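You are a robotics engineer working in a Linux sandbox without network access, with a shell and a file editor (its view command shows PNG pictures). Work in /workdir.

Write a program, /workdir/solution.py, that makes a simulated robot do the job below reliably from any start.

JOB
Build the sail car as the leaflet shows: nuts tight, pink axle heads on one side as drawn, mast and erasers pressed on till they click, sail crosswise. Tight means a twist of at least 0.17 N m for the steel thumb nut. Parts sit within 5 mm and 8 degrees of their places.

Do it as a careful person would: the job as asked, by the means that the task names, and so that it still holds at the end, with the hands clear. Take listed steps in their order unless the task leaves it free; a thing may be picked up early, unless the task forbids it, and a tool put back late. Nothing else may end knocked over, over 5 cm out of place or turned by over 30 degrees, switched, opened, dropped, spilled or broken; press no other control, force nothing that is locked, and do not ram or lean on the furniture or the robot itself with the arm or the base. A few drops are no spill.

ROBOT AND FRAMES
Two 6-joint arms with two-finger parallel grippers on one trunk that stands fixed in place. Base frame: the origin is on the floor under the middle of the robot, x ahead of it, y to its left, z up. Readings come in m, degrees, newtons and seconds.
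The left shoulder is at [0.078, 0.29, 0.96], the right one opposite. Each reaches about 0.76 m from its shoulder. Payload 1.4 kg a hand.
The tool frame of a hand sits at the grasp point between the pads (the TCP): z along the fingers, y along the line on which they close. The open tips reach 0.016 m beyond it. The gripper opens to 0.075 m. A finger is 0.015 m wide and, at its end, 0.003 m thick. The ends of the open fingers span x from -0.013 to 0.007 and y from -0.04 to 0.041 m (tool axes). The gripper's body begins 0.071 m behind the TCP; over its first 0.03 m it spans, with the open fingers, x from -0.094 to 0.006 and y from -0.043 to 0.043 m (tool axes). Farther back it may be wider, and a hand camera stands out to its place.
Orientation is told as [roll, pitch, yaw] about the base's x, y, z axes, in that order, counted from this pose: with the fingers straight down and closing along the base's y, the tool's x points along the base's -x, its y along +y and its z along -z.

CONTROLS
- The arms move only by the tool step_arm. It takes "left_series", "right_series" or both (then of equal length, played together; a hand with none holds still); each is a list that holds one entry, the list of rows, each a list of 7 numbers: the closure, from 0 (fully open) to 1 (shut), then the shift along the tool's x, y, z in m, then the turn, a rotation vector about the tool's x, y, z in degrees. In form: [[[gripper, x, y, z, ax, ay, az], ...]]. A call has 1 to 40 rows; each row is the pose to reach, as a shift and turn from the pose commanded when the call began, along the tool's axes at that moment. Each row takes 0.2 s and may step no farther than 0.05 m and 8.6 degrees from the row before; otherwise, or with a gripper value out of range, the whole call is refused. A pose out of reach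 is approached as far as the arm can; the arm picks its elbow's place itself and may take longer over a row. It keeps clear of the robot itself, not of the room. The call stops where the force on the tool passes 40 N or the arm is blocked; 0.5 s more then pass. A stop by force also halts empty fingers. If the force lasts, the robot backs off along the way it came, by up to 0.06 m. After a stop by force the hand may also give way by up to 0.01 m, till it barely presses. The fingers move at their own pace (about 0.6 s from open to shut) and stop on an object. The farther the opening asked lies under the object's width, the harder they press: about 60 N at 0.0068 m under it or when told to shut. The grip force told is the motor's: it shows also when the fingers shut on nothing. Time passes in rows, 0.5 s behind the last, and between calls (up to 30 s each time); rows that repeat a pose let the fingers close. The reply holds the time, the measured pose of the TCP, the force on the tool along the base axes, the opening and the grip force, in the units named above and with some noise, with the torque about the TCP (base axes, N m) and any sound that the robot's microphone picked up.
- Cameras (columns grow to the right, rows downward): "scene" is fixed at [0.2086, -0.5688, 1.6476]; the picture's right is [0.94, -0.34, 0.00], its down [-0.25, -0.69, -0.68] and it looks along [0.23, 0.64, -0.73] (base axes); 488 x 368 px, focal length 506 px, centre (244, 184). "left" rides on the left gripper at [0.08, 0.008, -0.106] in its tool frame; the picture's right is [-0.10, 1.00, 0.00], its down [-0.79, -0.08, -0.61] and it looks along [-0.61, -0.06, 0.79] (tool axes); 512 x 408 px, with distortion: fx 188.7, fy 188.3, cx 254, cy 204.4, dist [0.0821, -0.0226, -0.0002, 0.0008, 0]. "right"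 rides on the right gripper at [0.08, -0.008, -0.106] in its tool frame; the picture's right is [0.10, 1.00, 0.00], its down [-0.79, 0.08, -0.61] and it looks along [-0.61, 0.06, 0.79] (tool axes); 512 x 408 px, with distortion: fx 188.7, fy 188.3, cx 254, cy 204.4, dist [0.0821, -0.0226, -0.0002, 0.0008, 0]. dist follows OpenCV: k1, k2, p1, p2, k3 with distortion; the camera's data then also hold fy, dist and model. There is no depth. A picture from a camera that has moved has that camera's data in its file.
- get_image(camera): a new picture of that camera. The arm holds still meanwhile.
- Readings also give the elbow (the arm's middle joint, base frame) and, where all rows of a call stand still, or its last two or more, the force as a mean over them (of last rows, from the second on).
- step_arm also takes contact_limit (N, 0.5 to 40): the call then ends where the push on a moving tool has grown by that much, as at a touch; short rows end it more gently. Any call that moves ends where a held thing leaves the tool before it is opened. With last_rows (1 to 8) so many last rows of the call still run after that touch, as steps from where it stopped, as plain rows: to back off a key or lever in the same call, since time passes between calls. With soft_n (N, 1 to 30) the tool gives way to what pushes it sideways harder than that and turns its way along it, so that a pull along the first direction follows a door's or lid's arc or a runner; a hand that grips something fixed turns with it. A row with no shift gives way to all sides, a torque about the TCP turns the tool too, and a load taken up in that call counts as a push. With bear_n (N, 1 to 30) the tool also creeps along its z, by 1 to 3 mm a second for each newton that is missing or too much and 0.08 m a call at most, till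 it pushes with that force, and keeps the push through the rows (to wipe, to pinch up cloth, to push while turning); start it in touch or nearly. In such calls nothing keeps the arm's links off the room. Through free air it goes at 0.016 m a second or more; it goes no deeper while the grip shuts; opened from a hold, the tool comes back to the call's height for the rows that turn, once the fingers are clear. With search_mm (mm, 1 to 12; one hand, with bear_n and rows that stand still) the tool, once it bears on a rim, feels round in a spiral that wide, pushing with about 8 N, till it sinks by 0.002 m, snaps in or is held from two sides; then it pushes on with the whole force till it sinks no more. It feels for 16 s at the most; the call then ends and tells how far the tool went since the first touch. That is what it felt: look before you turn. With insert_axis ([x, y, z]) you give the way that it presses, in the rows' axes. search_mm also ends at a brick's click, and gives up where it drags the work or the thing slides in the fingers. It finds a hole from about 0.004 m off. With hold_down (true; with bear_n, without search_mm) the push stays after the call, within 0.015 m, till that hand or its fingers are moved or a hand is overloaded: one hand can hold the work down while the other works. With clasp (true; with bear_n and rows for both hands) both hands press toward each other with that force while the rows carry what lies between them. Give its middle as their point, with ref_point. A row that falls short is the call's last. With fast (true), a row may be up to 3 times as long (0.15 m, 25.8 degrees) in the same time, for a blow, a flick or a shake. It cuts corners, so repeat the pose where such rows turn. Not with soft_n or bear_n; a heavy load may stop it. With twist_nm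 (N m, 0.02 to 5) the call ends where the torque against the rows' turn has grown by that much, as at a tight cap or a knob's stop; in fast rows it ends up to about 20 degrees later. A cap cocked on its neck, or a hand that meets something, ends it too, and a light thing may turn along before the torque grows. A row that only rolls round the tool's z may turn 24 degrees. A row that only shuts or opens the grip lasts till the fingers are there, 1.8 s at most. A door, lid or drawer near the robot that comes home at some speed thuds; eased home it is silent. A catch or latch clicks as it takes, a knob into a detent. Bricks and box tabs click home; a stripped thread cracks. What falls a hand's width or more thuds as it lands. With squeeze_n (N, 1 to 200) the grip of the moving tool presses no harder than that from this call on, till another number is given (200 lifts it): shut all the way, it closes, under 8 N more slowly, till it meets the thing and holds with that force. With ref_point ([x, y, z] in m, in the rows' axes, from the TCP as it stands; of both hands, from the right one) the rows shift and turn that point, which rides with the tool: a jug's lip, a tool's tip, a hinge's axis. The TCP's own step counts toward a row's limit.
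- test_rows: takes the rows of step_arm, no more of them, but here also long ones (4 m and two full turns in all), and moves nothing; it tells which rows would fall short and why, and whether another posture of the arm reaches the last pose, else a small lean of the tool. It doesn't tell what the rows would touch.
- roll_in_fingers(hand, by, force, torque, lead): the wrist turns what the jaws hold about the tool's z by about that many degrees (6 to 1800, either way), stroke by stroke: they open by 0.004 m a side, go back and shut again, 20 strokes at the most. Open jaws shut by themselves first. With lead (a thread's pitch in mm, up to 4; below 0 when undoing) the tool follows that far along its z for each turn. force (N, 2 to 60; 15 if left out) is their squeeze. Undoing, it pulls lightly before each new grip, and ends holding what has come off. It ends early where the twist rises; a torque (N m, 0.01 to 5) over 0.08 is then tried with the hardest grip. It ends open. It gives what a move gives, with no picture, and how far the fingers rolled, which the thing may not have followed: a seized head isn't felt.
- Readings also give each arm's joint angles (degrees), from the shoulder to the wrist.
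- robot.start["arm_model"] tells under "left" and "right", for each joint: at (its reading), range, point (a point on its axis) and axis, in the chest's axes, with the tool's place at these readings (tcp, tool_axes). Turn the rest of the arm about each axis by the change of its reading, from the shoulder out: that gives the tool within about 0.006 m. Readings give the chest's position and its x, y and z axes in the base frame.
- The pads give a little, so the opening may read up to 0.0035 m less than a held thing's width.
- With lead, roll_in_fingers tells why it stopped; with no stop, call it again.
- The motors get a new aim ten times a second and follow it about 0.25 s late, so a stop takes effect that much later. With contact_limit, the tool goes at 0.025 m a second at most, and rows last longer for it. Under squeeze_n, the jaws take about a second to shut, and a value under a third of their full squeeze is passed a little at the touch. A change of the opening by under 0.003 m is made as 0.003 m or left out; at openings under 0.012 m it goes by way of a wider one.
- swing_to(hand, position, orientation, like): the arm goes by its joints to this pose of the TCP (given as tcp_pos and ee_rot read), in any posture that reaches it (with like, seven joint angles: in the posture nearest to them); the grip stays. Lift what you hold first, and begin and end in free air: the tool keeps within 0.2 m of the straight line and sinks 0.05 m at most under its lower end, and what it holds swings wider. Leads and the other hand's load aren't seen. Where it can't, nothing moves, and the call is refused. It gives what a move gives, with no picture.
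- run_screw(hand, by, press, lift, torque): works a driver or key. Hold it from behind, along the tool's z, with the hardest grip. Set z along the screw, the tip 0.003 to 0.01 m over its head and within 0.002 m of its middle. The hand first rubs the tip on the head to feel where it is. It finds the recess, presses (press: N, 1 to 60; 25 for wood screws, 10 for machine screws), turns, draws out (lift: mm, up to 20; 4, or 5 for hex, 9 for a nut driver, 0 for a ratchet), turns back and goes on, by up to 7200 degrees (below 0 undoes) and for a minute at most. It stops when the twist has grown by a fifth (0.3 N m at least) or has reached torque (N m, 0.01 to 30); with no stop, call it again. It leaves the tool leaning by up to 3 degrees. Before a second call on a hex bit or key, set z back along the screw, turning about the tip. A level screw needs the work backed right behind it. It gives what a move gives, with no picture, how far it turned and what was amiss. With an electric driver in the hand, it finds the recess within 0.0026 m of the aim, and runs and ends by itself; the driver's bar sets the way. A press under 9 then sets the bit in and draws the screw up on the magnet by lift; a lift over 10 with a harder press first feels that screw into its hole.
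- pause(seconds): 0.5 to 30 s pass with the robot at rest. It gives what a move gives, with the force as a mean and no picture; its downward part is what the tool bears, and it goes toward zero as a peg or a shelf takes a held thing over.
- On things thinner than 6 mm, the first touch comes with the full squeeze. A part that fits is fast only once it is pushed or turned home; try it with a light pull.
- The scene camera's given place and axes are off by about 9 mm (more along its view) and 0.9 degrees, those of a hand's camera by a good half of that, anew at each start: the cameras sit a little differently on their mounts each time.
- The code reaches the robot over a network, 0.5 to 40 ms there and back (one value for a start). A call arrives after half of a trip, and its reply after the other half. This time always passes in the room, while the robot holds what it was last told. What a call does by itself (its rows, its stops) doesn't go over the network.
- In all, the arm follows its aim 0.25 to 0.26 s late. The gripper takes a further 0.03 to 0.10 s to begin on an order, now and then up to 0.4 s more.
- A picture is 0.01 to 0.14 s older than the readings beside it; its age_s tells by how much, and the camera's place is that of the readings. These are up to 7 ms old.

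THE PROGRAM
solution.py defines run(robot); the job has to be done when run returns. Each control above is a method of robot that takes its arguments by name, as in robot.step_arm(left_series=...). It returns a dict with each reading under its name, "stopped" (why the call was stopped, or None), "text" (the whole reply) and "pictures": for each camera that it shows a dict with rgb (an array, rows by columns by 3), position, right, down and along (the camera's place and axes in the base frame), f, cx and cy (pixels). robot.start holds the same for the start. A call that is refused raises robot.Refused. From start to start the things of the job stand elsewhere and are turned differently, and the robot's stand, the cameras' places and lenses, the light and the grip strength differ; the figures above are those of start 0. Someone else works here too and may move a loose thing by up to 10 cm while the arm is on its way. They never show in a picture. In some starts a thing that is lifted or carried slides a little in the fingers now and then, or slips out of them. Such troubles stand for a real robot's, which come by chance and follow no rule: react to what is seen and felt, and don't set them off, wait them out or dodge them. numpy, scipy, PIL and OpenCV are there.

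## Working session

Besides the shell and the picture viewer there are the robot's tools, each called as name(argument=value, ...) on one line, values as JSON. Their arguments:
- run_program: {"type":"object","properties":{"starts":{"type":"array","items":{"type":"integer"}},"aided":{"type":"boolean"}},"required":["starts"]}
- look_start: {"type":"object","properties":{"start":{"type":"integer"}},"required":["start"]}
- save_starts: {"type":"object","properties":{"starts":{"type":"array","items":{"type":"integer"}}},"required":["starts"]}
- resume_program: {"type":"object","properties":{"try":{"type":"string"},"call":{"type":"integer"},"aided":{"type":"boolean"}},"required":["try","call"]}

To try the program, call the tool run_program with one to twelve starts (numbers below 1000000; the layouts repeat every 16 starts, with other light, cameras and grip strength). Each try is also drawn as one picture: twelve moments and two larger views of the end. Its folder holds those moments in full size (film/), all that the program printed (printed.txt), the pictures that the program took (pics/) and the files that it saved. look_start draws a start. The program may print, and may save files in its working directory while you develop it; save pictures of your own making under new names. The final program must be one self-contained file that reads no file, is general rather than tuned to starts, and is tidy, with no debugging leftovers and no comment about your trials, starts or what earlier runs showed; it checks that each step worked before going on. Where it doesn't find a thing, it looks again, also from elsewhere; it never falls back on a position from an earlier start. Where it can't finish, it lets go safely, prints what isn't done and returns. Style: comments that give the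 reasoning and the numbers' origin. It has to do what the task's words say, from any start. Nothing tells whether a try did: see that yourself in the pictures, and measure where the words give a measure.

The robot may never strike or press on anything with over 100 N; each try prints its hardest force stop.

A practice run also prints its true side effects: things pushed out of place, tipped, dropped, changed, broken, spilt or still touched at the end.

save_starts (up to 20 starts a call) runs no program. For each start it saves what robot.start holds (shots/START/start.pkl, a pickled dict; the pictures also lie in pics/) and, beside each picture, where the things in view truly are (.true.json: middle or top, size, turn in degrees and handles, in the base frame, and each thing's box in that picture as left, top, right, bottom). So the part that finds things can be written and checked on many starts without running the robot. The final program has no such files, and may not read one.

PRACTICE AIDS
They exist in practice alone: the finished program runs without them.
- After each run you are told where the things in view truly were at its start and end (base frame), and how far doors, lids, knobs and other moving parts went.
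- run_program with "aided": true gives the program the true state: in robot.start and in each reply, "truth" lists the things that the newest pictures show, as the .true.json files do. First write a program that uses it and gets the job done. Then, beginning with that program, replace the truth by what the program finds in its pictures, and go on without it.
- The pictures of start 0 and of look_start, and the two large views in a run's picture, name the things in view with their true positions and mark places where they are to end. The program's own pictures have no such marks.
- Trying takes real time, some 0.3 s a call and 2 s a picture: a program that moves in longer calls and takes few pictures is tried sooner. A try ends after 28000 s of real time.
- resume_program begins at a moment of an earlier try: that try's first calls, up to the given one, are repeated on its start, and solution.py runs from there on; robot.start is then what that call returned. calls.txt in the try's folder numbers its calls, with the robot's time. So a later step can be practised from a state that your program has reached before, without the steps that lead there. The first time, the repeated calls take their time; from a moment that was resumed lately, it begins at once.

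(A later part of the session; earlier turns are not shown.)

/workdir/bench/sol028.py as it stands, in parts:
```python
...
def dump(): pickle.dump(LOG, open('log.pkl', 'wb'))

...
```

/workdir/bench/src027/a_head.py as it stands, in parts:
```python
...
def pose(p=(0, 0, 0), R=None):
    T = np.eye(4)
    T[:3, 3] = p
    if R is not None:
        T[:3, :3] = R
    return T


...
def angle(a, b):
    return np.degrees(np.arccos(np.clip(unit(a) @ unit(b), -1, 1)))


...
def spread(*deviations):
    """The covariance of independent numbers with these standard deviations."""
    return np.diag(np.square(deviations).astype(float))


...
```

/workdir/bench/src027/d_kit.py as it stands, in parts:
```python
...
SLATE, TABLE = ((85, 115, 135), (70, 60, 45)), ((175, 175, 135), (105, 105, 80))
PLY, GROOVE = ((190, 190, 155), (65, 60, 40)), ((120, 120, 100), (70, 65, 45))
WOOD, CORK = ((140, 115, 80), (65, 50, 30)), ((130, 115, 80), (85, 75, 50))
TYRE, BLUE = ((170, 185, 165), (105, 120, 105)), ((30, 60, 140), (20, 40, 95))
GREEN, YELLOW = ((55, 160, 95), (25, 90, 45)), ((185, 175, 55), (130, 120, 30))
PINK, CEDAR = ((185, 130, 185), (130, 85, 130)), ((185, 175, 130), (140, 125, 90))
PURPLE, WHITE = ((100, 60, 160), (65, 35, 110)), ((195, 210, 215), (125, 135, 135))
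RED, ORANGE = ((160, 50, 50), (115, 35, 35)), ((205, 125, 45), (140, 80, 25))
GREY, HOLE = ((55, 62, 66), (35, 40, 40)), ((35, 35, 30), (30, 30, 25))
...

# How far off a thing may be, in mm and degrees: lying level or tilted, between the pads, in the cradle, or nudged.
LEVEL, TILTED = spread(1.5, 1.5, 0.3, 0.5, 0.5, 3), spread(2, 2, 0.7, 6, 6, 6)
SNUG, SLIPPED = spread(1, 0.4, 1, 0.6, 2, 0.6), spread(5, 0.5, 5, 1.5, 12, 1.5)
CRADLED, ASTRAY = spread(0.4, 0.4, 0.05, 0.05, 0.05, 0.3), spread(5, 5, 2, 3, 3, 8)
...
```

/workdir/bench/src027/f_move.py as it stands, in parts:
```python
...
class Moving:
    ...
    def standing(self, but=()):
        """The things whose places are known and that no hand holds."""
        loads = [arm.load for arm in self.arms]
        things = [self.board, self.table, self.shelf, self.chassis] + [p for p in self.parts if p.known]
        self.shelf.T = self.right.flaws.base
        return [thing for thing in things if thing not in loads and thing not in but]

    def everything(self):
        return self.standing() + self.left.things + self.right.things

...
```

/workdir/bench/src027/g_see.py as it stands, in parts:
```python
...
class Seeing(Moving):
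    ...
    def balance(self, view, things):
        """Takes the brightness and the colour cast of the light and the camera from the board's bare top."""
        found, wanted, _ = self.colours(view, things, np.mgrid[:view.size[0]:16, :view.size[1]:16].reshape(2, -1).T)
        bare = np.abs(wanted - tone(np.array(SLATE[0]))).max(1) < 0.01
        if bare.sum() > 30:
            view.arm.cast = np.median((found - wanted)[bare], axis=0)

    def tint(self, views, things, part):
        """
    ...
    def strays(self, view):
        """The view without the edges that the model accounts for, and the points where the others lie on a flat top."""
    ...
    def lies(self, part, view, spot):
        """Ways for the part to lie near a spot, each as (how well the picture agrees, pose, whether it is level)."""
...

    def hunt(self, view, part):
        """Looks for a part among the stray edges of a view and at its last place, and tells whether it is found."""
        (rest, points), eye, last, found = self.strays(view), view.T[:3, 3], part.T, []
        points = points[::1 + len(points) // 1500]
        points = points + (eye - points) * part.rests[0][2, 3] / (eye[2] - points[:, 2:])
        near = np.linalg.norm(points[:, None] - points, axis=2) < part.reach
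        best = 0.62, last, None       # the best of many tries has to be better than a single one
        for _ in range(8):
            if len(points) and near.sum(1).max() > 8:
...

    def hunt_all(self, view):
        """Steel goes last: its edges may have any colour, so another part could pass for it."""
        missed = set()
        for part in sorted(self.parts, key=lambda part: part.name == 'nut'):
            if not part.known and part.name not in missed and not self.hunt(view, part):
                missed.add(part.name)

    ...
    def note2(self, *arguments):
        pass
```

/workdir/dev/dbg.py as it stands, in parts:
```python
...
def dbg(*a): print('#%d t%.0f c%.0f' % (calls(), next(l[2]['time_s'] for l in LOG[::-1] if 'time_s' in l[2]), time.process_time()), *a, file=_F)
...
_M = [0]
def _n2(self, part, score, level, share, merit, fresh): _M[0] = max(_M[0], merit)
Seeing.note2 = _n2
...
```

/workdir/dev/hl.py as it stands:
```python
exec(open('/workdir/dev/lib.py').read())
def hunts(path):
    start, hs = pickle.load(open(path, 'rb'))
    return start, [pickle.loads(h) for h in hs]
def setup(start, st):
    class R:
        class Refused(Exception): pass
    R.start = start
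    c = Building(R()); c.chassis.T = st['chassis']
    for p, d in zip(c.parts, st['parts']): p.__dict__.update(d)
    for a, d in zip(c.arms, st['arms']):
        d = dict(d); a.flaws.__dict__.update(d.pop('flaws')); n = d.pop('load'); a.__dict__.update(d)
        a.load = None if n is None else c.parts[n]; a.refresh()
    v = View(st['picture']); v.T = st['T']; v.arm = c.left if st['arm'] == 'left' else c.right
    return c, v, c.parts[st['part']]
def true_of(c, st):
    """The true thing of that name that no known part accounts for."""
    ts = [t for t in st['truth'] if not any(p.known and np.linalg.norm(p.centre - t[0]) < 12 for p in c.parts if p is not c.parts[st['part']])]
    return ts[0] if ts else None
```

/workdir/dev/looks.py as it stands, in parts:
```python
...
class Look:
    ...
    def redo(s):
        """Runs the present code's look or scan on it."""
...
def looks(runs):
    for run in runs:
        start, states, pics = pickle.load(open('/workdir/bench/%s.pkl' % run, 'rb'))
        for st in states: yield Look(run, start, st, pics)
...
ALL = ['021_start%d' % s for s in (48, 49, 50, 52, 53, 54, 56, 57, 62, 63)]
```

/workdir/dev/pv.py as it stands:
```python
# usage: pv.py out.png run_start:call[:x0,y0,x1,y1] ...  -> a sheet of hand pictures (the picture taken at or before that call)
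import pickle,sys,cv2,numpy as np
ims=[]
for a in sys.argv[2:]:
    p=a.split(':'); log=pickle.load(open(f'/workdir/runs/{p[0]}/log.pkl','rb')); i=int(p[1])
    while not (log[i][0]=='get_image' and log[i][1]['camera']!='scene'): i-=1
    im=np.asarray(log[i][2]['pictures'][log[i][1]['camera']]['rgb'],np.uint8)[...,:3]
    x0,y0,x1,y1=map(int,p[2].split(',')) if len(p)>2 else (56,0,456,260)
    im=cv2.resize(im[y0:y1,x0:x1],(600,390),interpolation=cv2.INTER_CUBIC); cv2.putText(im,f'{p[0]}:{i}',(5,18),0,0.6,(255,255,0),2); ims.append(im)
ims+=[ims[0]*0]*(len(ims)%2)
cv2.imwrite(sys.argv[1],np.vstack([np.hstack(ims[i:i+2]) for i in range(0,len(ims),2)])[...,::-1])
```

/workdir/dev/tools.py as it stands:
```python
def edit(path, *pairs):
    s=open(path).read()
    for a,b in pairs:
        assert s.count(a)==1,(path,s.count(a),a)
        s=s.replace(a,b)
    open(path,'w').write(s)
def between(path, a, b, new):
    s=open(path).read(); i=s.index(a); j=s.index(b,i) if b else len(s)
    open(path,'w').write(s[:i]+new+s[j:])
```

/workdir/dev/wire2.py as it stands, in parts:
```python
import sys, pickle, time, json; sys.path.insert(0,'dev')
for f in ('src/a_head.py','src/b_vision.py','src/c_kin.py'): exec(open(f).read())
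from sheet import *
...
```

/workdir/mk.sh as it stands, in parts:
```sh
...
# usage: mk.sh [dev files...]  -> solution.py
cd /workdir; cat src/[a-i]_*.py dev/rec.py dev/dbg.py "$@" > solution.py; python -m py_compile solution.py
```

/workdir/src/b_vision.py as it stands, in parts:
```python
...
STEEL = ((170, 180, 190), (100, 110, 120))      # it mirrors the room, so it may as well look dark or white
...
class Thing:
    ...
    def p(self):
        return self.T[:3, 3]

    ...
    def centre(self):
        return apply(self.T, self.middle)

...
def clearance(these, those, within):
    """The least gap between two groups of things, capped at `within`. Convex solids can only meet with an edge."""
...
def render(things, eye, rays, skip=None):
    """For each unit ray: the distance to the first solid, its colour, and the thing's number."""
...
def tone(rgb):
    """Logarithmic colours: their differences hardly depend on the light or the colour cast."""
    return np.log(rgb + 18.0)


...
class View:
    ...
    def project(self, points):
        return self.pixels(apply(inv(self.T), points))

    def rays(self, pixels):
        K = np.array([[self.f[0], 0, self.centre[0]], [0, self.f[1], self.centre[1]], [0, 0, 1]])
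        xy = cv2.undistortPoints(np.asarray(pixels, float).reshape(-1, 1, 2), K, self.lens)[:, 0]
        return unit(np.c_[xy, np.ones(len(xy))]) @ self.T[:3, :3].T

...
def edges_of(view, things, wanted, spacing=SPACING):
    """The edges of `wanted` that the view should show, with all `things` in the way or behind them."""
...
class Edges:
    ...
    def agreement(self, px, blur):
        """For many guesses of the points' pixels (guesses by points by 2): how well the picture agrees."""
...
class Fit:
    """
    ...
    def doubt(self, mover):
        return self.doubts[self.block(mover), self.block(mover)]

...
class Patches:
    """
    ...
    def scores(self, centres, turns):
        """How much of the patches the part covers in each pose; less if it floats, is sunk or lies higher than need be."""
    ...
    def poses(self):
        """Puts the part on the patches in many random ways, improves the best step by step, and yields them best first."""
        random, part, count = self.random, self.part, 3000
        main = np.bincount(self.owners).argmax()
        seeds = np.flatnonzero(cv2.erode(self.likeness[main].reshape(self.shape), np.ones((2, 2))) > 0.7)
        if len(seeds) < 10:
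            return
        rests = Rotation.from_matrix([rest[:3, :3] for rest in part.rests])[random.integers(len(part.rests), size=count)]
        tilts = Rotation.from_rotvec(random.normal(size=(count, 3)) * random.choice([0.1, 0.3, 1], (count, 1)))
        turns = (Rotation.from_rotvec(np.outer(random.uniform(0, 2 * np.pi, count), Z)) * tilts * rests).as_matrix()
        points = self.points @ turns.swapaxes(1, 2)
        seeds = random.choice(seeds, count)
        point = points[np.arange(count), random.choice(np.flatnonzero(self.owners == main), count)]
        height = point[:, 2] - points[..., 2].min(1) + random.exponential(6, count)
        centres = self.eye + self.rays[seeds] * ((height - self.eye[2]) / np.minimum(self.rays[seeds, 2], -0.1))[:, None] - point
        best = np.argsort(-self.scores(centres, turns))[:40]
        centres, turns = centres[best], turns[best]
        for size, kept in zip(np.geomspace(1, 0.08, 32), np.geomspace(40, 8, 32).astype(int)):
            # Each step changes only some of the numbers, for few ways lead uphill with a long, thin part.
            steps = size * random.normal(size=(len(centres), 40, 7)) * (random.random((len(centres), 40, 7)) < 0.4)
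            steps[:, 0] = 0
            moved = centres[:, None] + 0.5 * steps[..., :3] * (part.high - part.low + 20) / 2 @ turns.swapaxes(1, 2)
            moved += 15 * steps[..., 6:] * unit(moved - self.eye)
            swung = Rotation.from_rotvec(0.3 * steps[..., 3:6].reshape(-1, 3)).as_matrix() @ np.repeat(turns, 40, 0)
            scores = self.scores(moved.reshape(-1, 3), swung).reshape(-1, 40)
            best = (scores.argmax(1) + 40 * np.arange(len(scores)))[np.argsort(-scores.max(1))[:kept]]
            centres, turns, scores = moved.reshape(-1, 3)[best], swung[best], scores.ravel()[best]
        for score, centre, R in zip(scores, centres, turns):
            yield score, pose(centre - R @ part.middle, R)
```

```bash
cd /workdir; cat dev/lb.sh; cat dev/lbs.py; sed -n 1,40p dev/lb.py; ls -t bench tmp | head -60 | tr '\n' ' '
```

```text
cd /workdir; export OMP_NUM_THREADS=1 OPENBLAS_NUM_THREADS=1
(timeout 550 python dev/lb.py $1 0 "${2:-True}" & timeout 550 python dev/lb.py $1 1 "${2:-True}"; wait); python dev/lbs.py $1
import pickle, sys, collections, numpy as np
out = sum([pickle.load(open('/tmp/lb_%s_%d.pkl' % (sys.argv[1], h), 'rb')) for h in (0, 1)], [])
rows = collections.defaultdict(list)
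for o in out:
    for name, held, both, seen, E, sw in o['parts']:
        if not np.isnan(E[0]) and np.linalg.norm(E) < 30: rows[name, held, both].append((E, seen, '%dL%d' % (o['no'], o['n']), sw))
for k, v in sorted(rows.items()):
    s = [a for a in v if a[1]]; E = np.array([a[0] for a in s]); n = np.linalg.norm(E, axis=1)
    print('%-11s %-4s %-4s n%3d mean %s rms %.2f share %.2f swell %.2f±%.2f' % (k[0], 'held' * k[1], 'both' * k[2], len(v), E.mean(0).round(1), np.sqrt((n ** 2).mean()), np.mean([a[1] for a in s]), np.mean([a[3] for a in s]), np.std([a[3] for a in s])),
          'big:', ' '.join('%s(%.0f)' % (a[2], m) for a, m in zip(s, n) if m >= 3.4)[:150], *(['unseen:'] + [a[2] + '(%.0f)' % np.linalg.norm(a[0]) for a in v if not a[1]] if len(s) < len(v) else []))
A = np.array([a for o in out for a in o['arms']]); print('arm shares', np.percentile(A, [1, 5, 25, 50, 75]).round(2), 'cpu %.2f' % np.mean([o['cpu'] for o in out]), 'lost', [(o['no'], o['n'], o['lost']) for o in out if o['lost']])
print('low:', ' '.join('%dL%d %.2f' % (o['no'], o['n'], min(o['arms'])) for o in out if min(o['arms']) < 0.55))
"""usage: lb.py tag half filter: reruns the saved looks and stores errors."""
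exec(open('/workdir/dev/looks.py').read())
tag, half, want = sys.argv[1], int(sys.argv[2]), eval('lambda L: ' + (sys.argv[3] if len(sys.argv) > 3 else 'True'))
out = []
for L in looks(ALL[half::2]):
    if want(L):
        t0 = time.process_time(); c, views, doubts, seen = L.redo()
        out.append(dict(no=L.no, n=L.n, by=L.by[0], cpu=time.process_time() - t0, arms=[seen[a] for a in views], parts=[(t.name, bool(c.holder(t)), len(views) > 1, seen[t], L.err(t), FITS[0].x[FITS[0].block(t).stop]) for t in doubts],
                        lost=[p.name for p, d in zip(c.parts, L.st['parts']) if d['known'] and not p.known]))
pickle.dump(out, open('/tmp/lb_%s_%d.pkl' % (tag, half), 'wb'))
bench: src027 sol028.py final027.py sol026.py sol025.py src022b sol022.py 021_start61.pkl 021_start59.pkl 021_start54.pkl 021_start53.pkl 021_start52.pkl 021_start63.pkl 021_start50.pkl 021_start62.pkl 021_start49.pkl 021_start57.pkl 021_start48.pkl 021_start56.pkl sol021.py  tmp: a.png m2.txt m1.txt edge.pkl a.jpg v.png sc.jpg wire.pkl sil.pkl arm.pkl poses.pkl P.json c.png b.png tab.py s0big.png scenes1.png scenes0.png 
```

```bash
cd /workdir; time bash dev/lb.sh base 2>&1 | cut -c1-130
```

```text
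axle                  n 69 mean [-0.4 -0.5  0.4] rms 2.67 share 0.67 swell -0.00±0.19 big: 53L64(14) 53L68(14)
axle        held      n 23 mean [-0.6  1.2  0.4] rms 3.18 share 0.75 swell -0.13±0.13 big: 53L70(6) 53L72(7) 53L74(7) 53L76(6) 53L
axle        held both n 18 mean [0.1 0.2 0.4] rms 1.39 share 0.88 swell -0.18±0.26 big: 
chassis               n 64 mean [ 0.4 -0.2  0.2] rms 0.66 share 0.70 swell -0.07±0.05 big:  unseen: 48L54(1) 48L62(1) 50L56(1) 50L
deck                  n 20 mean [-0.  -0.   0.3] rms 0.70 share 0.82 swell 0.15±0.24 big: 
deck        held      n 10 mean [-0.1  0.  -0.1] rms 0.89 share 0.80 swell -0.08±0.13 big: 
hub eraser            n 33 mean [ 0.  -0.1  0.2] rms 0.65 share 0.77 swell -0.02±0.11 big: 
hub eraser  held      n 20 mean [-0.  -1.1  0. ] rms 2.09 share 0.59 swell 0.25±0.09 big: 48L84(6) unseen: 54L65(2)
mast                  n 18 mean [-0.1 -0.   0.3] rms 0.86 share 0.83 swell 0.04±0.08 big: 
mast             both n  5 mean [-0.1 -0.2  0.4] rms 1.01 share 0.84 swell -0.06±0.06 big: 
mast        held      n  4 mean [-0.3  0.6 -0.3] rms 0.98 share 0.85 swell 0.10±0.11 big: 
mast eraser           n 22 mean [-0.3 -0.   0.3] rms 1.05 share 0.85 swell 0.16±0.17 big: 
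mast eraser held      n 12 mean [-0.6 -0.3 -0.1] rms 1.89 share 0.62 swell 0.07±0.24 big: 57L26(4) unseen: 48L101(2) 56L99(3) 57L9
mast eraser held both n  2 mean [-0.3 -1.1  0. ] rms 1.63 share 0.58 swell 0.16±0.10 big: 
nut                   n106 mean [ 0.  -0.1  0. ] rms 1.46 share 0.80 swell 0.04±0.09 big: 52L24(9) 52L26(5) 52L30(6) 52L31(5) 52L3
nut         held      n 35 mean [ 0.6 -0.4  0.7] rms 3.80 share 0.78 swell 0.01±0.12 big: 52L21(3) 52L28(5) 52L33(6) 52L35(6) 52L4
sail                  n 16 mean [ 0.  -0.5  0.3] rms 1.12 share 0.85 swell 0.04±0.10 big: 
sail        held      n  5 mean [-1.  -0.7 -0.1] rms 1.76 share 0.79 swell -0.01±0.10 big: 
sail        held both n  3 mean [-0.8 -0.9  0.1] rms 1.56 share 0.85 swell 0.01±0.01 big: 
wheel                 n 95 mean [0.1 0.  0.3] rms 1.39 share 0.68 swell -0.02±0.07 big: 53L66(4)
wheel            both n 18 mean [0.6 0.6 0.2] rms 1.63 share 0.69 swell -0.07±0.12 big: 
wheel       held      n 37 mean [ 0.5 -0.  -1.1] rms 1.92 share 0.59 swell 0.01±0.07 big: 48L30(4) 56L30(4) 62L42(4)
arm shares [0.58 0.65 0.74 0.8  0.84] cpu 0.31 lost [(62, 78, ['sail'])]
low: 48L98 0.00 56L99 0.50 56L101 0.00 57L86 0.00 63L57 0.54
real	1m37.317s
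user	3m8.436s
sys	0m1.198s
```

```bash
cd /workdir; cat > /tmp/d.py <<'EOF'
exec(open('/workdir/dev/looks.py').read())
names='SLATE TABLE PLY GROOVE WOOD CORK TYRE BLUE GREEN YELLOW PINK CEDAR PURPLE WHITE RED ORANGE'.split()
res={n:[] for n in names}; casts=[]
for k,L in enumerate(looks(ALL)):
    if k%3: continue
    c, views, doubts, seen = L.redo()
    for arm,v in views.items():
        if seen[arm]<0.6: continue
        px = np.mgrid[:v.size[1]:2, :v.size[0]:2][::-1].transpose(1, 2, 0); things=c.everything()
        far, col, own = render(things, v.T[:3,3], v.rays(px)); found=tone(v.rgb[::2,::2].reshape(-1,3)); casts.append(arm.cast)
        for n in names:
            top, side = np.log(np.array(globals()[n], float)); u=(np.log(col)-side)/(top-side)
            m=((np.ptp(u,axis=1)<1e-4)&(u[:,0]>-0.1)&(u[:,0]<1.01)&(far<350)).reshape(px.shape[:2]).astype(np.uint8)
            m=cv2.erode(m,np.ones((3,3))).ravel()>0
            for lo,hi in ((-0.1,0.25),(0.25,0.75),(0.75,1.01)):
                mm=m&(u[:,0]>lo)&(u[:,0]<=hi)
                if mm.sum()>10: res[n].append(np.r_[np.median(found[mm],0)-arm.cast, u[mm,0].mean()])
pickle.dump((res,casts),open('/tmp/paint.pkl','wb'))
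c0=np.median(casts,0); print('cast',c0,np.std(casts,0)); c0-=c0.mean()
for n in names:
    r=np.array(res[n])
    if len(r):
        o=[]
        for m in (r[:,3]>0.75, r[:,3]<0.25): o.append((m.sum(), (np.exp(np.median(r[m,:3],0)+c0)-18).round().astype(int).tolist(), round(r[m,3].mean(),2)) if m.any() else None)
        print(n, globals()[n], o)
EOF
export OMP_NUM_THREADS=1; timeout 550 python /tmp/d.py | sed 's/np.int64//g; s/np.float64//g'
```

```text
cast [-0.02 -0.06 -0.13] [0.13 0.13 0.14]
SLATE ((85, 115, 135), (70, 60, 45)) [((206), [90, 116, 127], (1.0)), ((31), [101, 104, 84], (0.0))]
TABLE ((175, 175, 135), (105, 105, 80)) [((175), [176, 178, 143], (1.0)), ((5), [165, 163, 134], (0.0))]
PLY ((190, 190, 155), (65, 60, 40)) [((148), [157, 161, 134], (1.0)), ((151), [91, 88, 66], (-0.0))]
GROOVE ((120, 120, 100), (70, 65, 45)) [((43), [82, 83, 64], (1.0)), ((12), [103, 99, 74], (0.0))]
WOOD ((140, 115, 80), (65, 50, 30)) [((199), [136, 120, 89], (1.0)), ((201), [73, 63, 43], (0.0))]
CORK ((130, 115, 80), (85, 75, 50)) [((35), [94, 88, 65], (0.92)), ((10), [90, 85, 58], (0.02))]
TYRE ((170, 185, 165), (105, 120, 105)) [((111), [169, 188, 169], (0.92)), ((81), [122, 137, 117], (0.12))]
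BLUE ((30, 60, 140), (20, 40, 95)) [None, ((167), [30, 49, 90], (-0.0))]
GREEN ((55, 160, 95), (25, 90, 45)) [((158), [59, 152, 93], (1.0)), ((131), [41, 94, 54], (-0.0))]
YELLOW ((185, 175, 55), (130, 120, 30)) [((90), [188, 180, 62], (0.89)), ((3), [172, 166, 50], (0.21))]
PINK ((185, 130, 185), (130, 85, 130)) [((44), [178, 128, 162], (0.91)), ((19), [102, 64, 82], (0.0))]
CEDAR ((185, 175, 130), (140, 125, 90)) [((16), [175, 167, 125], (0.9)), None]
PURPLE ((100, 60, 160), (65, 35, 110)) [None, ((101), [74, 53, 113], (0.0))]
WHITE ((195, 210, 215), (125, 135, 135)) [((156), [204, 221, 215], (0.96)), ((67), [134, 149, 147], (0.02))]
RED ((160, 50, 50), (115, 35, 35)) [None, ((43), [131, 45, 40], (0.0))]
ORANGE ((205, 125, 45), (140, 80, 25)) [((93), [189, 129, 50], (0.9)), ((23), [116, 72, 29], (0.09))]
```

```bash
cd /workdir; cat > /tmp/e.py <<'EOF'
import sys; sys.path.insert(0,'dev')
from tools import *
between('src/d_kit.py','SLATE, TABLE =','GREY, HOLE =','''SLATE, TABLE = ((90, 116, 127), (70, 60, 45)), ((176, 178, 143), (105, 105, 80))
PLY, GROOVE = ((188, 190, 158), (70, 66, 46)), ((115, 116, 95), (70, 65, 45))
WOOD, CORK = ((137, 119, 87), (70, 58, 38)), ((128, 115, 83), (86, 79, 53))
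TYRE, BLUE = ((172, 189, 170), (112, 127, 110)), ((38, 68, 138), (27, 47, 92))
GREEN, YELLOW = ((59, 152, 93), (35, 92, 51)), ((189, 181, 62), (134, 126, 35))
PINK, CEDAR = ((182, 131, 169), (120, 77, 106)), ((183, 175, 131), (140, 127, 92))
PURPLE, WHITE = ((108, 80, 162), (73, 51, 113)), ((202, 218, 215), (131, 144, 142))
RED, ORANGE = ((172, 60, 55), (126, 43, 39)), ((197, 132, 51), (128, 76, 28))
''')
EOF
python /tmp/e.py; bash dev/lb.sh paint 2>&1 | sed -E 's/ swell [^ ]+//; s/mean \[[^]]*\]//' | cut -c1-130
```

```text
axle                  n 69  rms 2.65 share 0.65 big: 53L64(14) 53L68(14)
axle        held      n 23  rms 3.18 share 0.75 big: 53L70(7) 53L72(7) 53L74(7) 53L76(6) 53L78(6)
axle        held both n 18  rms 1.36 share 0.89 big: 
chassis               n 64  rms 0.67 share 0.70 big:  unseen: 48L54(1) 48L62(1) 50L56(1) 50L63(0) 53L59(0) 56L60(0) 62L47(1) 62L54
deck                  n 20  rms 0.69 share 0.84 big: 
deck        held      n 10  rms 0.94 share 0.81 big: 
hub eraser            n 33  rms 0.65 share 0.81 big: 
hub eraser  held      n 20  rms 2.35 share 0.59 big: 48L84(6) 49L71(4) 57L62(4)
mast                  n 18  rms 0.87 share 0.83 big: 
mast             both n  5  rms 1.02 share 0.84 big: 
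mast        held      n  4  rms 1.00 share 0.86 big: 
mast eraser           n 22  rms 1.03 share 0.82 big: 
mast eraser held      n 12  rms 2.00 share 0.56 big: 57L26(4) unseen: 56L99(3) 57L92(1)
mast eraser held both n  2  rms 1.65 share 0.58 big: 
nut                   n106  rms 1.39 share 0.81 big: 52L24(10) 52L26(5) 52L31(6) 52L38(3) unseen: 52L30(9)
nut         held      n 35  rms 3.25 share 0.79 big: 52L21(4) 52L28(5) 52L33(6) 52L35(6) 52L40(5) 52L42(6) 52L44(7) 52L46(6) 52L48
sail                  n 16  rms 1.01 share 0.86 big: 
sail        held      n  5  rms 1.68 share 0.83 big: 
sail        held both n  3  rms 1.59 share 0.89 big: 
wheel                 n 95  rms 1.37 share 0.71 big: 53L66(4)
wheel            both n 18  rms 1.64 share 0.70 big: 
wheel       held      n 37  rms 1.91 share 0.62 big: 48L30(4) 56L30(4) 62L42(4)
arm shares [0.58 0.66 0.75 0.81 0.86] cpu 0.30 lost []
low: 48L98 0.00 56L99 0.50 56L101 0.00 57L86 0.00
```

```bash
cd /workdir; cat > /tmp/e.py <<'EOF'
import sys; sys.path.insert(0,'dev')
from tools import *
edit('src/g_see.py',
('''        bare = np.abs(wanted - tone(np.array(SLATE[0]))).max(1) < 0.01
''','''        bare = (np.abs(wanted - tone(np.array(SLATE[0]))).max(1) < 0.01) & (np.ptp(found - wanted, axis=1) < 0.3)
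'''))
between('src/g_see.py','    def hunt(self, view, part):','    def hunt_all(self', '''    def guesses(self, view, rest, points, part):
        """Poses in which the part may lie among the stray edges' points, or is stored, each with its covariance."""
        eye, points, found = view.T[:3, 3], points[::1 + len(points) // 1500], []
        points = points + (eye - points) * part.rests[0][2, 3] / (eye[2] - points[:, 2:])
        near = np.linalg.norm(points[:, None] - points, axis=2) < part.reach
        for _ in range(8):
            if len(points) and near.sum(1).max() > 8:
                group = near[near.sum(1).argmax()].copy()
                found += sorted(self.lies(part, rest, points[group].mean(0)), key=lambda way: -way[0])[:3]
                near[:, group] = False
        found = sorted(found, key=lambda way: -way[0])[:7] + [(1, part.store, True)] * (part.store is not None)
        for score, part.T, level in found:
            if score > 0.2 and clearance([part], self.standing(), 1) > -5:
                yield part.T, FLAT if level else TILTED

    def hunt(self, view, part):
        """Looks for a part in a view, and tells whether it is found."""
        (rest, points), last, things = self.strays(view), part.T, self.everything() + [part]
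        guesses = [(last, TILTED + part.doubt), *self.guesses(view, rest, points, part)]
        if part.solids[0].paint is not STEEL:
            guesses += [(T, PROPPED) for T in Patches(view, part, self.standing([self.shelf]), self.left.things + self.right.things).poses()]
        best = 0.62, last, None       # the best of many tries has to be better than a single one
        for part.T, doubt in guesses:
            fit = Fit([view], things, [part], {part: (pose(part.centre), doubt)}, {})
            edges = edges_of(rest, things, [part])
            fresh = edges.agreement(view.project(edges.points)[None], 1.2)[0] if len(edges) else 0
            share, far_off = fit.share([part]), (np.abs(part.centre[:2]) > (200, 390)).any()
            merit = 0.7 * share + 0.5 * min(fresh, share + 0.1) + min(self.tint([view], things, part) - 0.5, 0.1)
            merit -= 0.03 * (doubt is not FLAT) + 0.1 * far_off
            self.note2(part, doubt, share, merit, fresh)
            if merit > best[0]:
                best = merit, part.T, 2 * fit.doubt(part) + 0.1 * doubt
        part.T, part.known = best[1], best[2] is not None
        if part.known:
            part.doubt, part.merit = best[2], best[0] * (np.linalg.norm(part.centre - view.T[:3, 3]) < 230)
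        return part.known

''')
edit('src/d_kit.py',('''# How far off a thing may be, in mm and degrees: lying level or tilted, between the pads, in the cradle, or nudged.
LEVEL, TILTED = spread(1.5, 1.5, 0.3, 0.5, 0.5, 3), spread(2, 2, 0.7, 6, 6, 6)
''','''# How far off a thing may be, in mm and degrees: lying level or tilted; just found, flat or propped on others;
# between the pads; in the cradle; or nudged.
LEVEL, TILTED = spread(1.5, 1.5, 0.3, 0.5, 0.5, 3), spread(2, 2, 0.7, 6, 6, 6)
FLAT, PROPPED = spread(1.8, 1.8, 0.3, 0.5, 0.5, 6.7), spread(4, 4, 4, 7, 7, 7)
'''))
edit('src/b_vision.py',('''        for score, centre, R in zip(scores, centres, turns):
            yield score, pose(centre - R @ part.middle, R)
''','''        return [pose(centre - R @ part.middle, R) for centre, R in zip(centres[scores > 0.7 * scores[0]], turns)]
'''),('''        if len(seeds) < 10:
            return
''','''        if len(seeds) < 10:
            return []
'''),('and yields them best first','and returns them'))
edit('dev/dbg.py',('def _n2(self, part, score, level, share, merit, fresh)','def _n2(self, part, doubt, share, merit, fresh)'))
EOF
python /tmp/e.py; mkdir -p bench/hunts; for s in 200 201 202 203 204 206; do cp /tmp/rp/028_start$s/hunts.pkl bench/hunts/$s.pkl; done
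cat > dev/hb.py <<'EOF'
"""usage: hb.py [-v] file:i,j,... : reruns saved hunts."""
exec(open('/workdir/dev/hl.py').read())
V = sys.argv[1] == '-v'
def n2(self, part, doubt, share, merit, fresh):
    if V and merit > 0.45: print('    ', 'F' if doubt is FLAT else 'P' if doubt is PROPPED else 'T', 'share %.2f fresh %.2f merit %.2f' % (share, fresh, merit), np.round(part.centre - t[0]).astype(int), 't%.0f' % angle(part.axis, Z))
Seeing.note2 = n2
for a in sys.argv[1 + V:]:
    s, idx = a.split(':'); start, hs = hunts(f'/workdir/bench/hunts/{s}.pkl')
    for i in map(int, idx.split(',')) if idx else range(len(hs)):
        st = hs[i]; c,v,p = setup(start, st); t = true_of(c, st) or (np.zeros(3), 0, None); t0 = time.time()
        if t[2] is None and not idx or not idx and np.linalg.norm(t[0] - v.T[:3, 3]) > 330: continue
        c.balance(v, c.everything()); ok = c.hunt(v, p)
        print(s, i, p.name, 't%s d%.0f' % (t[2], np.linalg.norm(t[0] - v.T[:3, 3])), '%.0fs' % (time.time() - t0), *(['m%.2f' % p.merit, str(np.round(p.centre - t[0]).astype(int)).replace('  ', ' '), 't%.0f' % angle(p.axis, Z), 'sd %.1f %.1f' % tuple(np.sqrt(np.linalg.eigvalsh(d)[-1]) for d in (p.doubt[:3, :3], p.doubt[3:5, 3:5]))] if ok else ['-']), flush=True)
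EOF
export OMP_NUM_THREADS=1; (timeout 550 python dev/hb.py 200:6,7,8 201:0,1,2,4,5,29,30,31,36 204: > /tmp/r1.txt 2>&1 & timeout 550 python dev/hb.py 202:0,1,2,19,20,21,23,26 203:0,2,3,14,15,26,27 > /tmp/r2.txt 2>&1; wait); cat /tmp/r1.txt /tmp/r2.txt
```

```text
200 6 mast t92 d255 5s m0.00 [ 0 -1 3] t90 sd 2.9 10.1
200 7 mast t92 d163 5s m0.95 [ 1 -1 1] t90 sd 1.5 10.1
200 8 mast t92 d275 5s m0.00 [-2 -1 6] t88 sd 3.4 10.1
201 0 deck t55 d213 9s m1.04 [0 0 0] t125 sd 1.9 2.4
201 1 deck t55 d265 10s m0.00 [-1 0 2] t54 sd 2.4 3.1
201 2 deck t55 d232 9s m0.70 [ 6 2 12] t56 sd 5.2 3.7
201 4 deck t55 d229 9s m1.01 [0 0 2] t55 sd 2.8 2.7
201 5 deck t55 d140 9s m0.94 [-2 -6 6] t57 sd 3.1 2.6
201 29 wheel t176 d213 8s m0.81 [ 2 1 -5] t5 sd 4.1 3.3
201 30 wheel t176 d280 8s m0.00 [-2 2 2] t1 sd 5.6 4.4
201 31 wheel t176 d161 7s m0.84 [ 1 -1 -4] t5 sd 3.2 2.7
201 36 wheel t176 d256 8s m0.00 [ 1 -2 -3] t6 sd 4.6 2.8
204 0 deck t0 d247 9s m0.00 [-1 0 0] t0 sd 0.6 0.7
204 1 deck t0 d162 9s m0.94 [-1 -1 2] t0 sd 1.7 2.4
204 2 mast t92 d298 4s m0.00 [ 0 0 -1] t92 sd 3.6 10.1
204 3 mast t92 d163 5s m0.91 [-3 0 5] t98 sd 2.5 10.1
204 4 mast t92 d228 4s m1.05 [0 0 0] t92 sd 2.9 10.1
202 0 deck t0 d265 6s m0.00 [ 1 4 -8] t1 sd 0.7 0.7
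202 1 deck t0 d151 9s m0.74 [ 1 20 7] t8 sd 4.6 2.5
202 2 deck t0 d212 8s m0.69 [ 0 1 -8] t8 sd 2.0 8.2
202 19 mast t75 d200 4s m0.84 [-2 -1 3] t78 sd 3.1 9.8
202 20 mast t75 d284 4s m0.00 [-1 0 1] t73 sd 3.5 9.8
202 21 mast t75 d281 3s m0.00 [ 7 -11 -6] t78 sd 5.7 9.9
202 23 mast t75 d247 3s m0.00 [ -5 -12  3] t79 sd 5.6 10.1
202 26 mast t75 d143 4s m0.71 [-4 4 5] t74 sd 2.3 9.7
203 0 deck t4 d229 9s m0.93 [-1 0 2] t6 sd 1.7 2.4
203 2 deck t4 d155 8s m0.96 [ 0 0 -1] t4 sd 1.4 2.3
203 3 deck t4 d174 5s -
203 14 wheel t137 d240 8s m0.00 [ 5 -2 -7] t140 sd 4.5 6.4
203 15 wheel t137 d237 7s m0.00 [ 1 -1 -3] t140 sd 4.4 7.0
203 26 wheel t137 d222 8s m0.71 [ 4 -1 -5] t139 sd 4.0 7.0
203 27 wheel t137 d200 7s -
```

```bash
cd /workdir; export OMP_NUM_THREADS=1; timeout 550 python dev/hb.py -v 202:0,1,2 203:27 | sed 's/  */ /g'; timeout 100 python dev/pv.py tmp/a.png 028_start202:37:150,0,450,195 028_start202:39 028_start202:41 028_start203:140
```

```text
 F share 0.87 fresh 0.51 merit 0.97 [ 1 4 -8] t1
 F share 0.87 fresh 0.51 merit 0.96 [ 1 4 -8] t1
 F share 0.87 fresh 0.51 merit 0.96 [ 1 4 -8] t1
 P share 0.81 fresh 0.59 merit 0.93 [-1 -2 2] t1
 P share 0.81 fresh 0.59 merit 0.93 [ 0 -2 2] t1
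 P share 0.80 fresh 0.59 merit 0.93 [-1 -2 3] t1
 P share 0.81 fresh 0.59 merit 0.93 [ 0 -2 2] t1
 P share 0.80 fresh 0.60 merit 0.93 [-1 -2 3] t1
 P share 0.81 fresh 0.60 merit 0.93 [-1 -2 3] t1
 P share 0.82 fresh 0.59 merit 0.94 [ 0 -2 2] t1
 P share 0.80 fresh 0.58 merit 0.92 [ 0 -1 1] t1
202 0 deck t0 d265 6s m0.00 [ 1 4 -8] t1 sd 0.7 0.7
 T share 0.49 fresh 0.18 merit 0.50 [ 1 1 -8] t5
 F share 0.78 fresh 0.14 merit 0.71 [-1 3 -8] t0
 F share 0.77 fresh 0.14 merit 0.71 [-1 3 -8] t0
 P share 0.63 fresh 0.24 merit 0.63 [ 2 23 5] t7
 P share 0.64 fresh 0.24 merit 0.64 [ 1 21 5] t6
 P share 0.72 fresh 0.34 merit 0.74 [ 1 20 7] t8
 P share 0.65 fresh 0.22 merit 0.64 [ 1 21 3] t3
 P share 0.65 fresh 0.22 merit 0.63 [ 2 21 2] t3
 P share 0.64 fresh 0.23 merit 0.63 [ 1 20 4] t6
 P share 0.65 fresh 0.22 merit 0.63 [ 2 23 3] t2
 P share 0.64 fresh 0.23 merit 0.63 [ 2 22 3] t1
202 1 deck t0 d151 9s m0.74 [ 1 20 7] t8 sd 4.6 2.5
 T share 0.54 fresh 0.48 merit 0.69 [ 0 1 -8] t8
202 2 deck t0 d212 8s m0.69 [ 0 1 -8] t8 sd 2.0 8.2
 P share 0.52 fresh 0.16 merit 0.52 [ 1 -2 -5] t145
 P share 0.57 fresh 0.14 merit 0.54 [ 0 -1 -1] t142
 P share 0.44 fresh 0.22 merit 0.49 [-1 1 4] t172
 P share 0.50 fresh 0.19 merit 0.51 [ 0 -1 -2] t141
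 P share 0.43 fresh 0.19 merit 0.47 [0 0 7] t145
 P share 0.48 fresh 0.18 merit 0.50 [ 1 -2 -8] t33
203 27 wheel t137 d200 7s -
```

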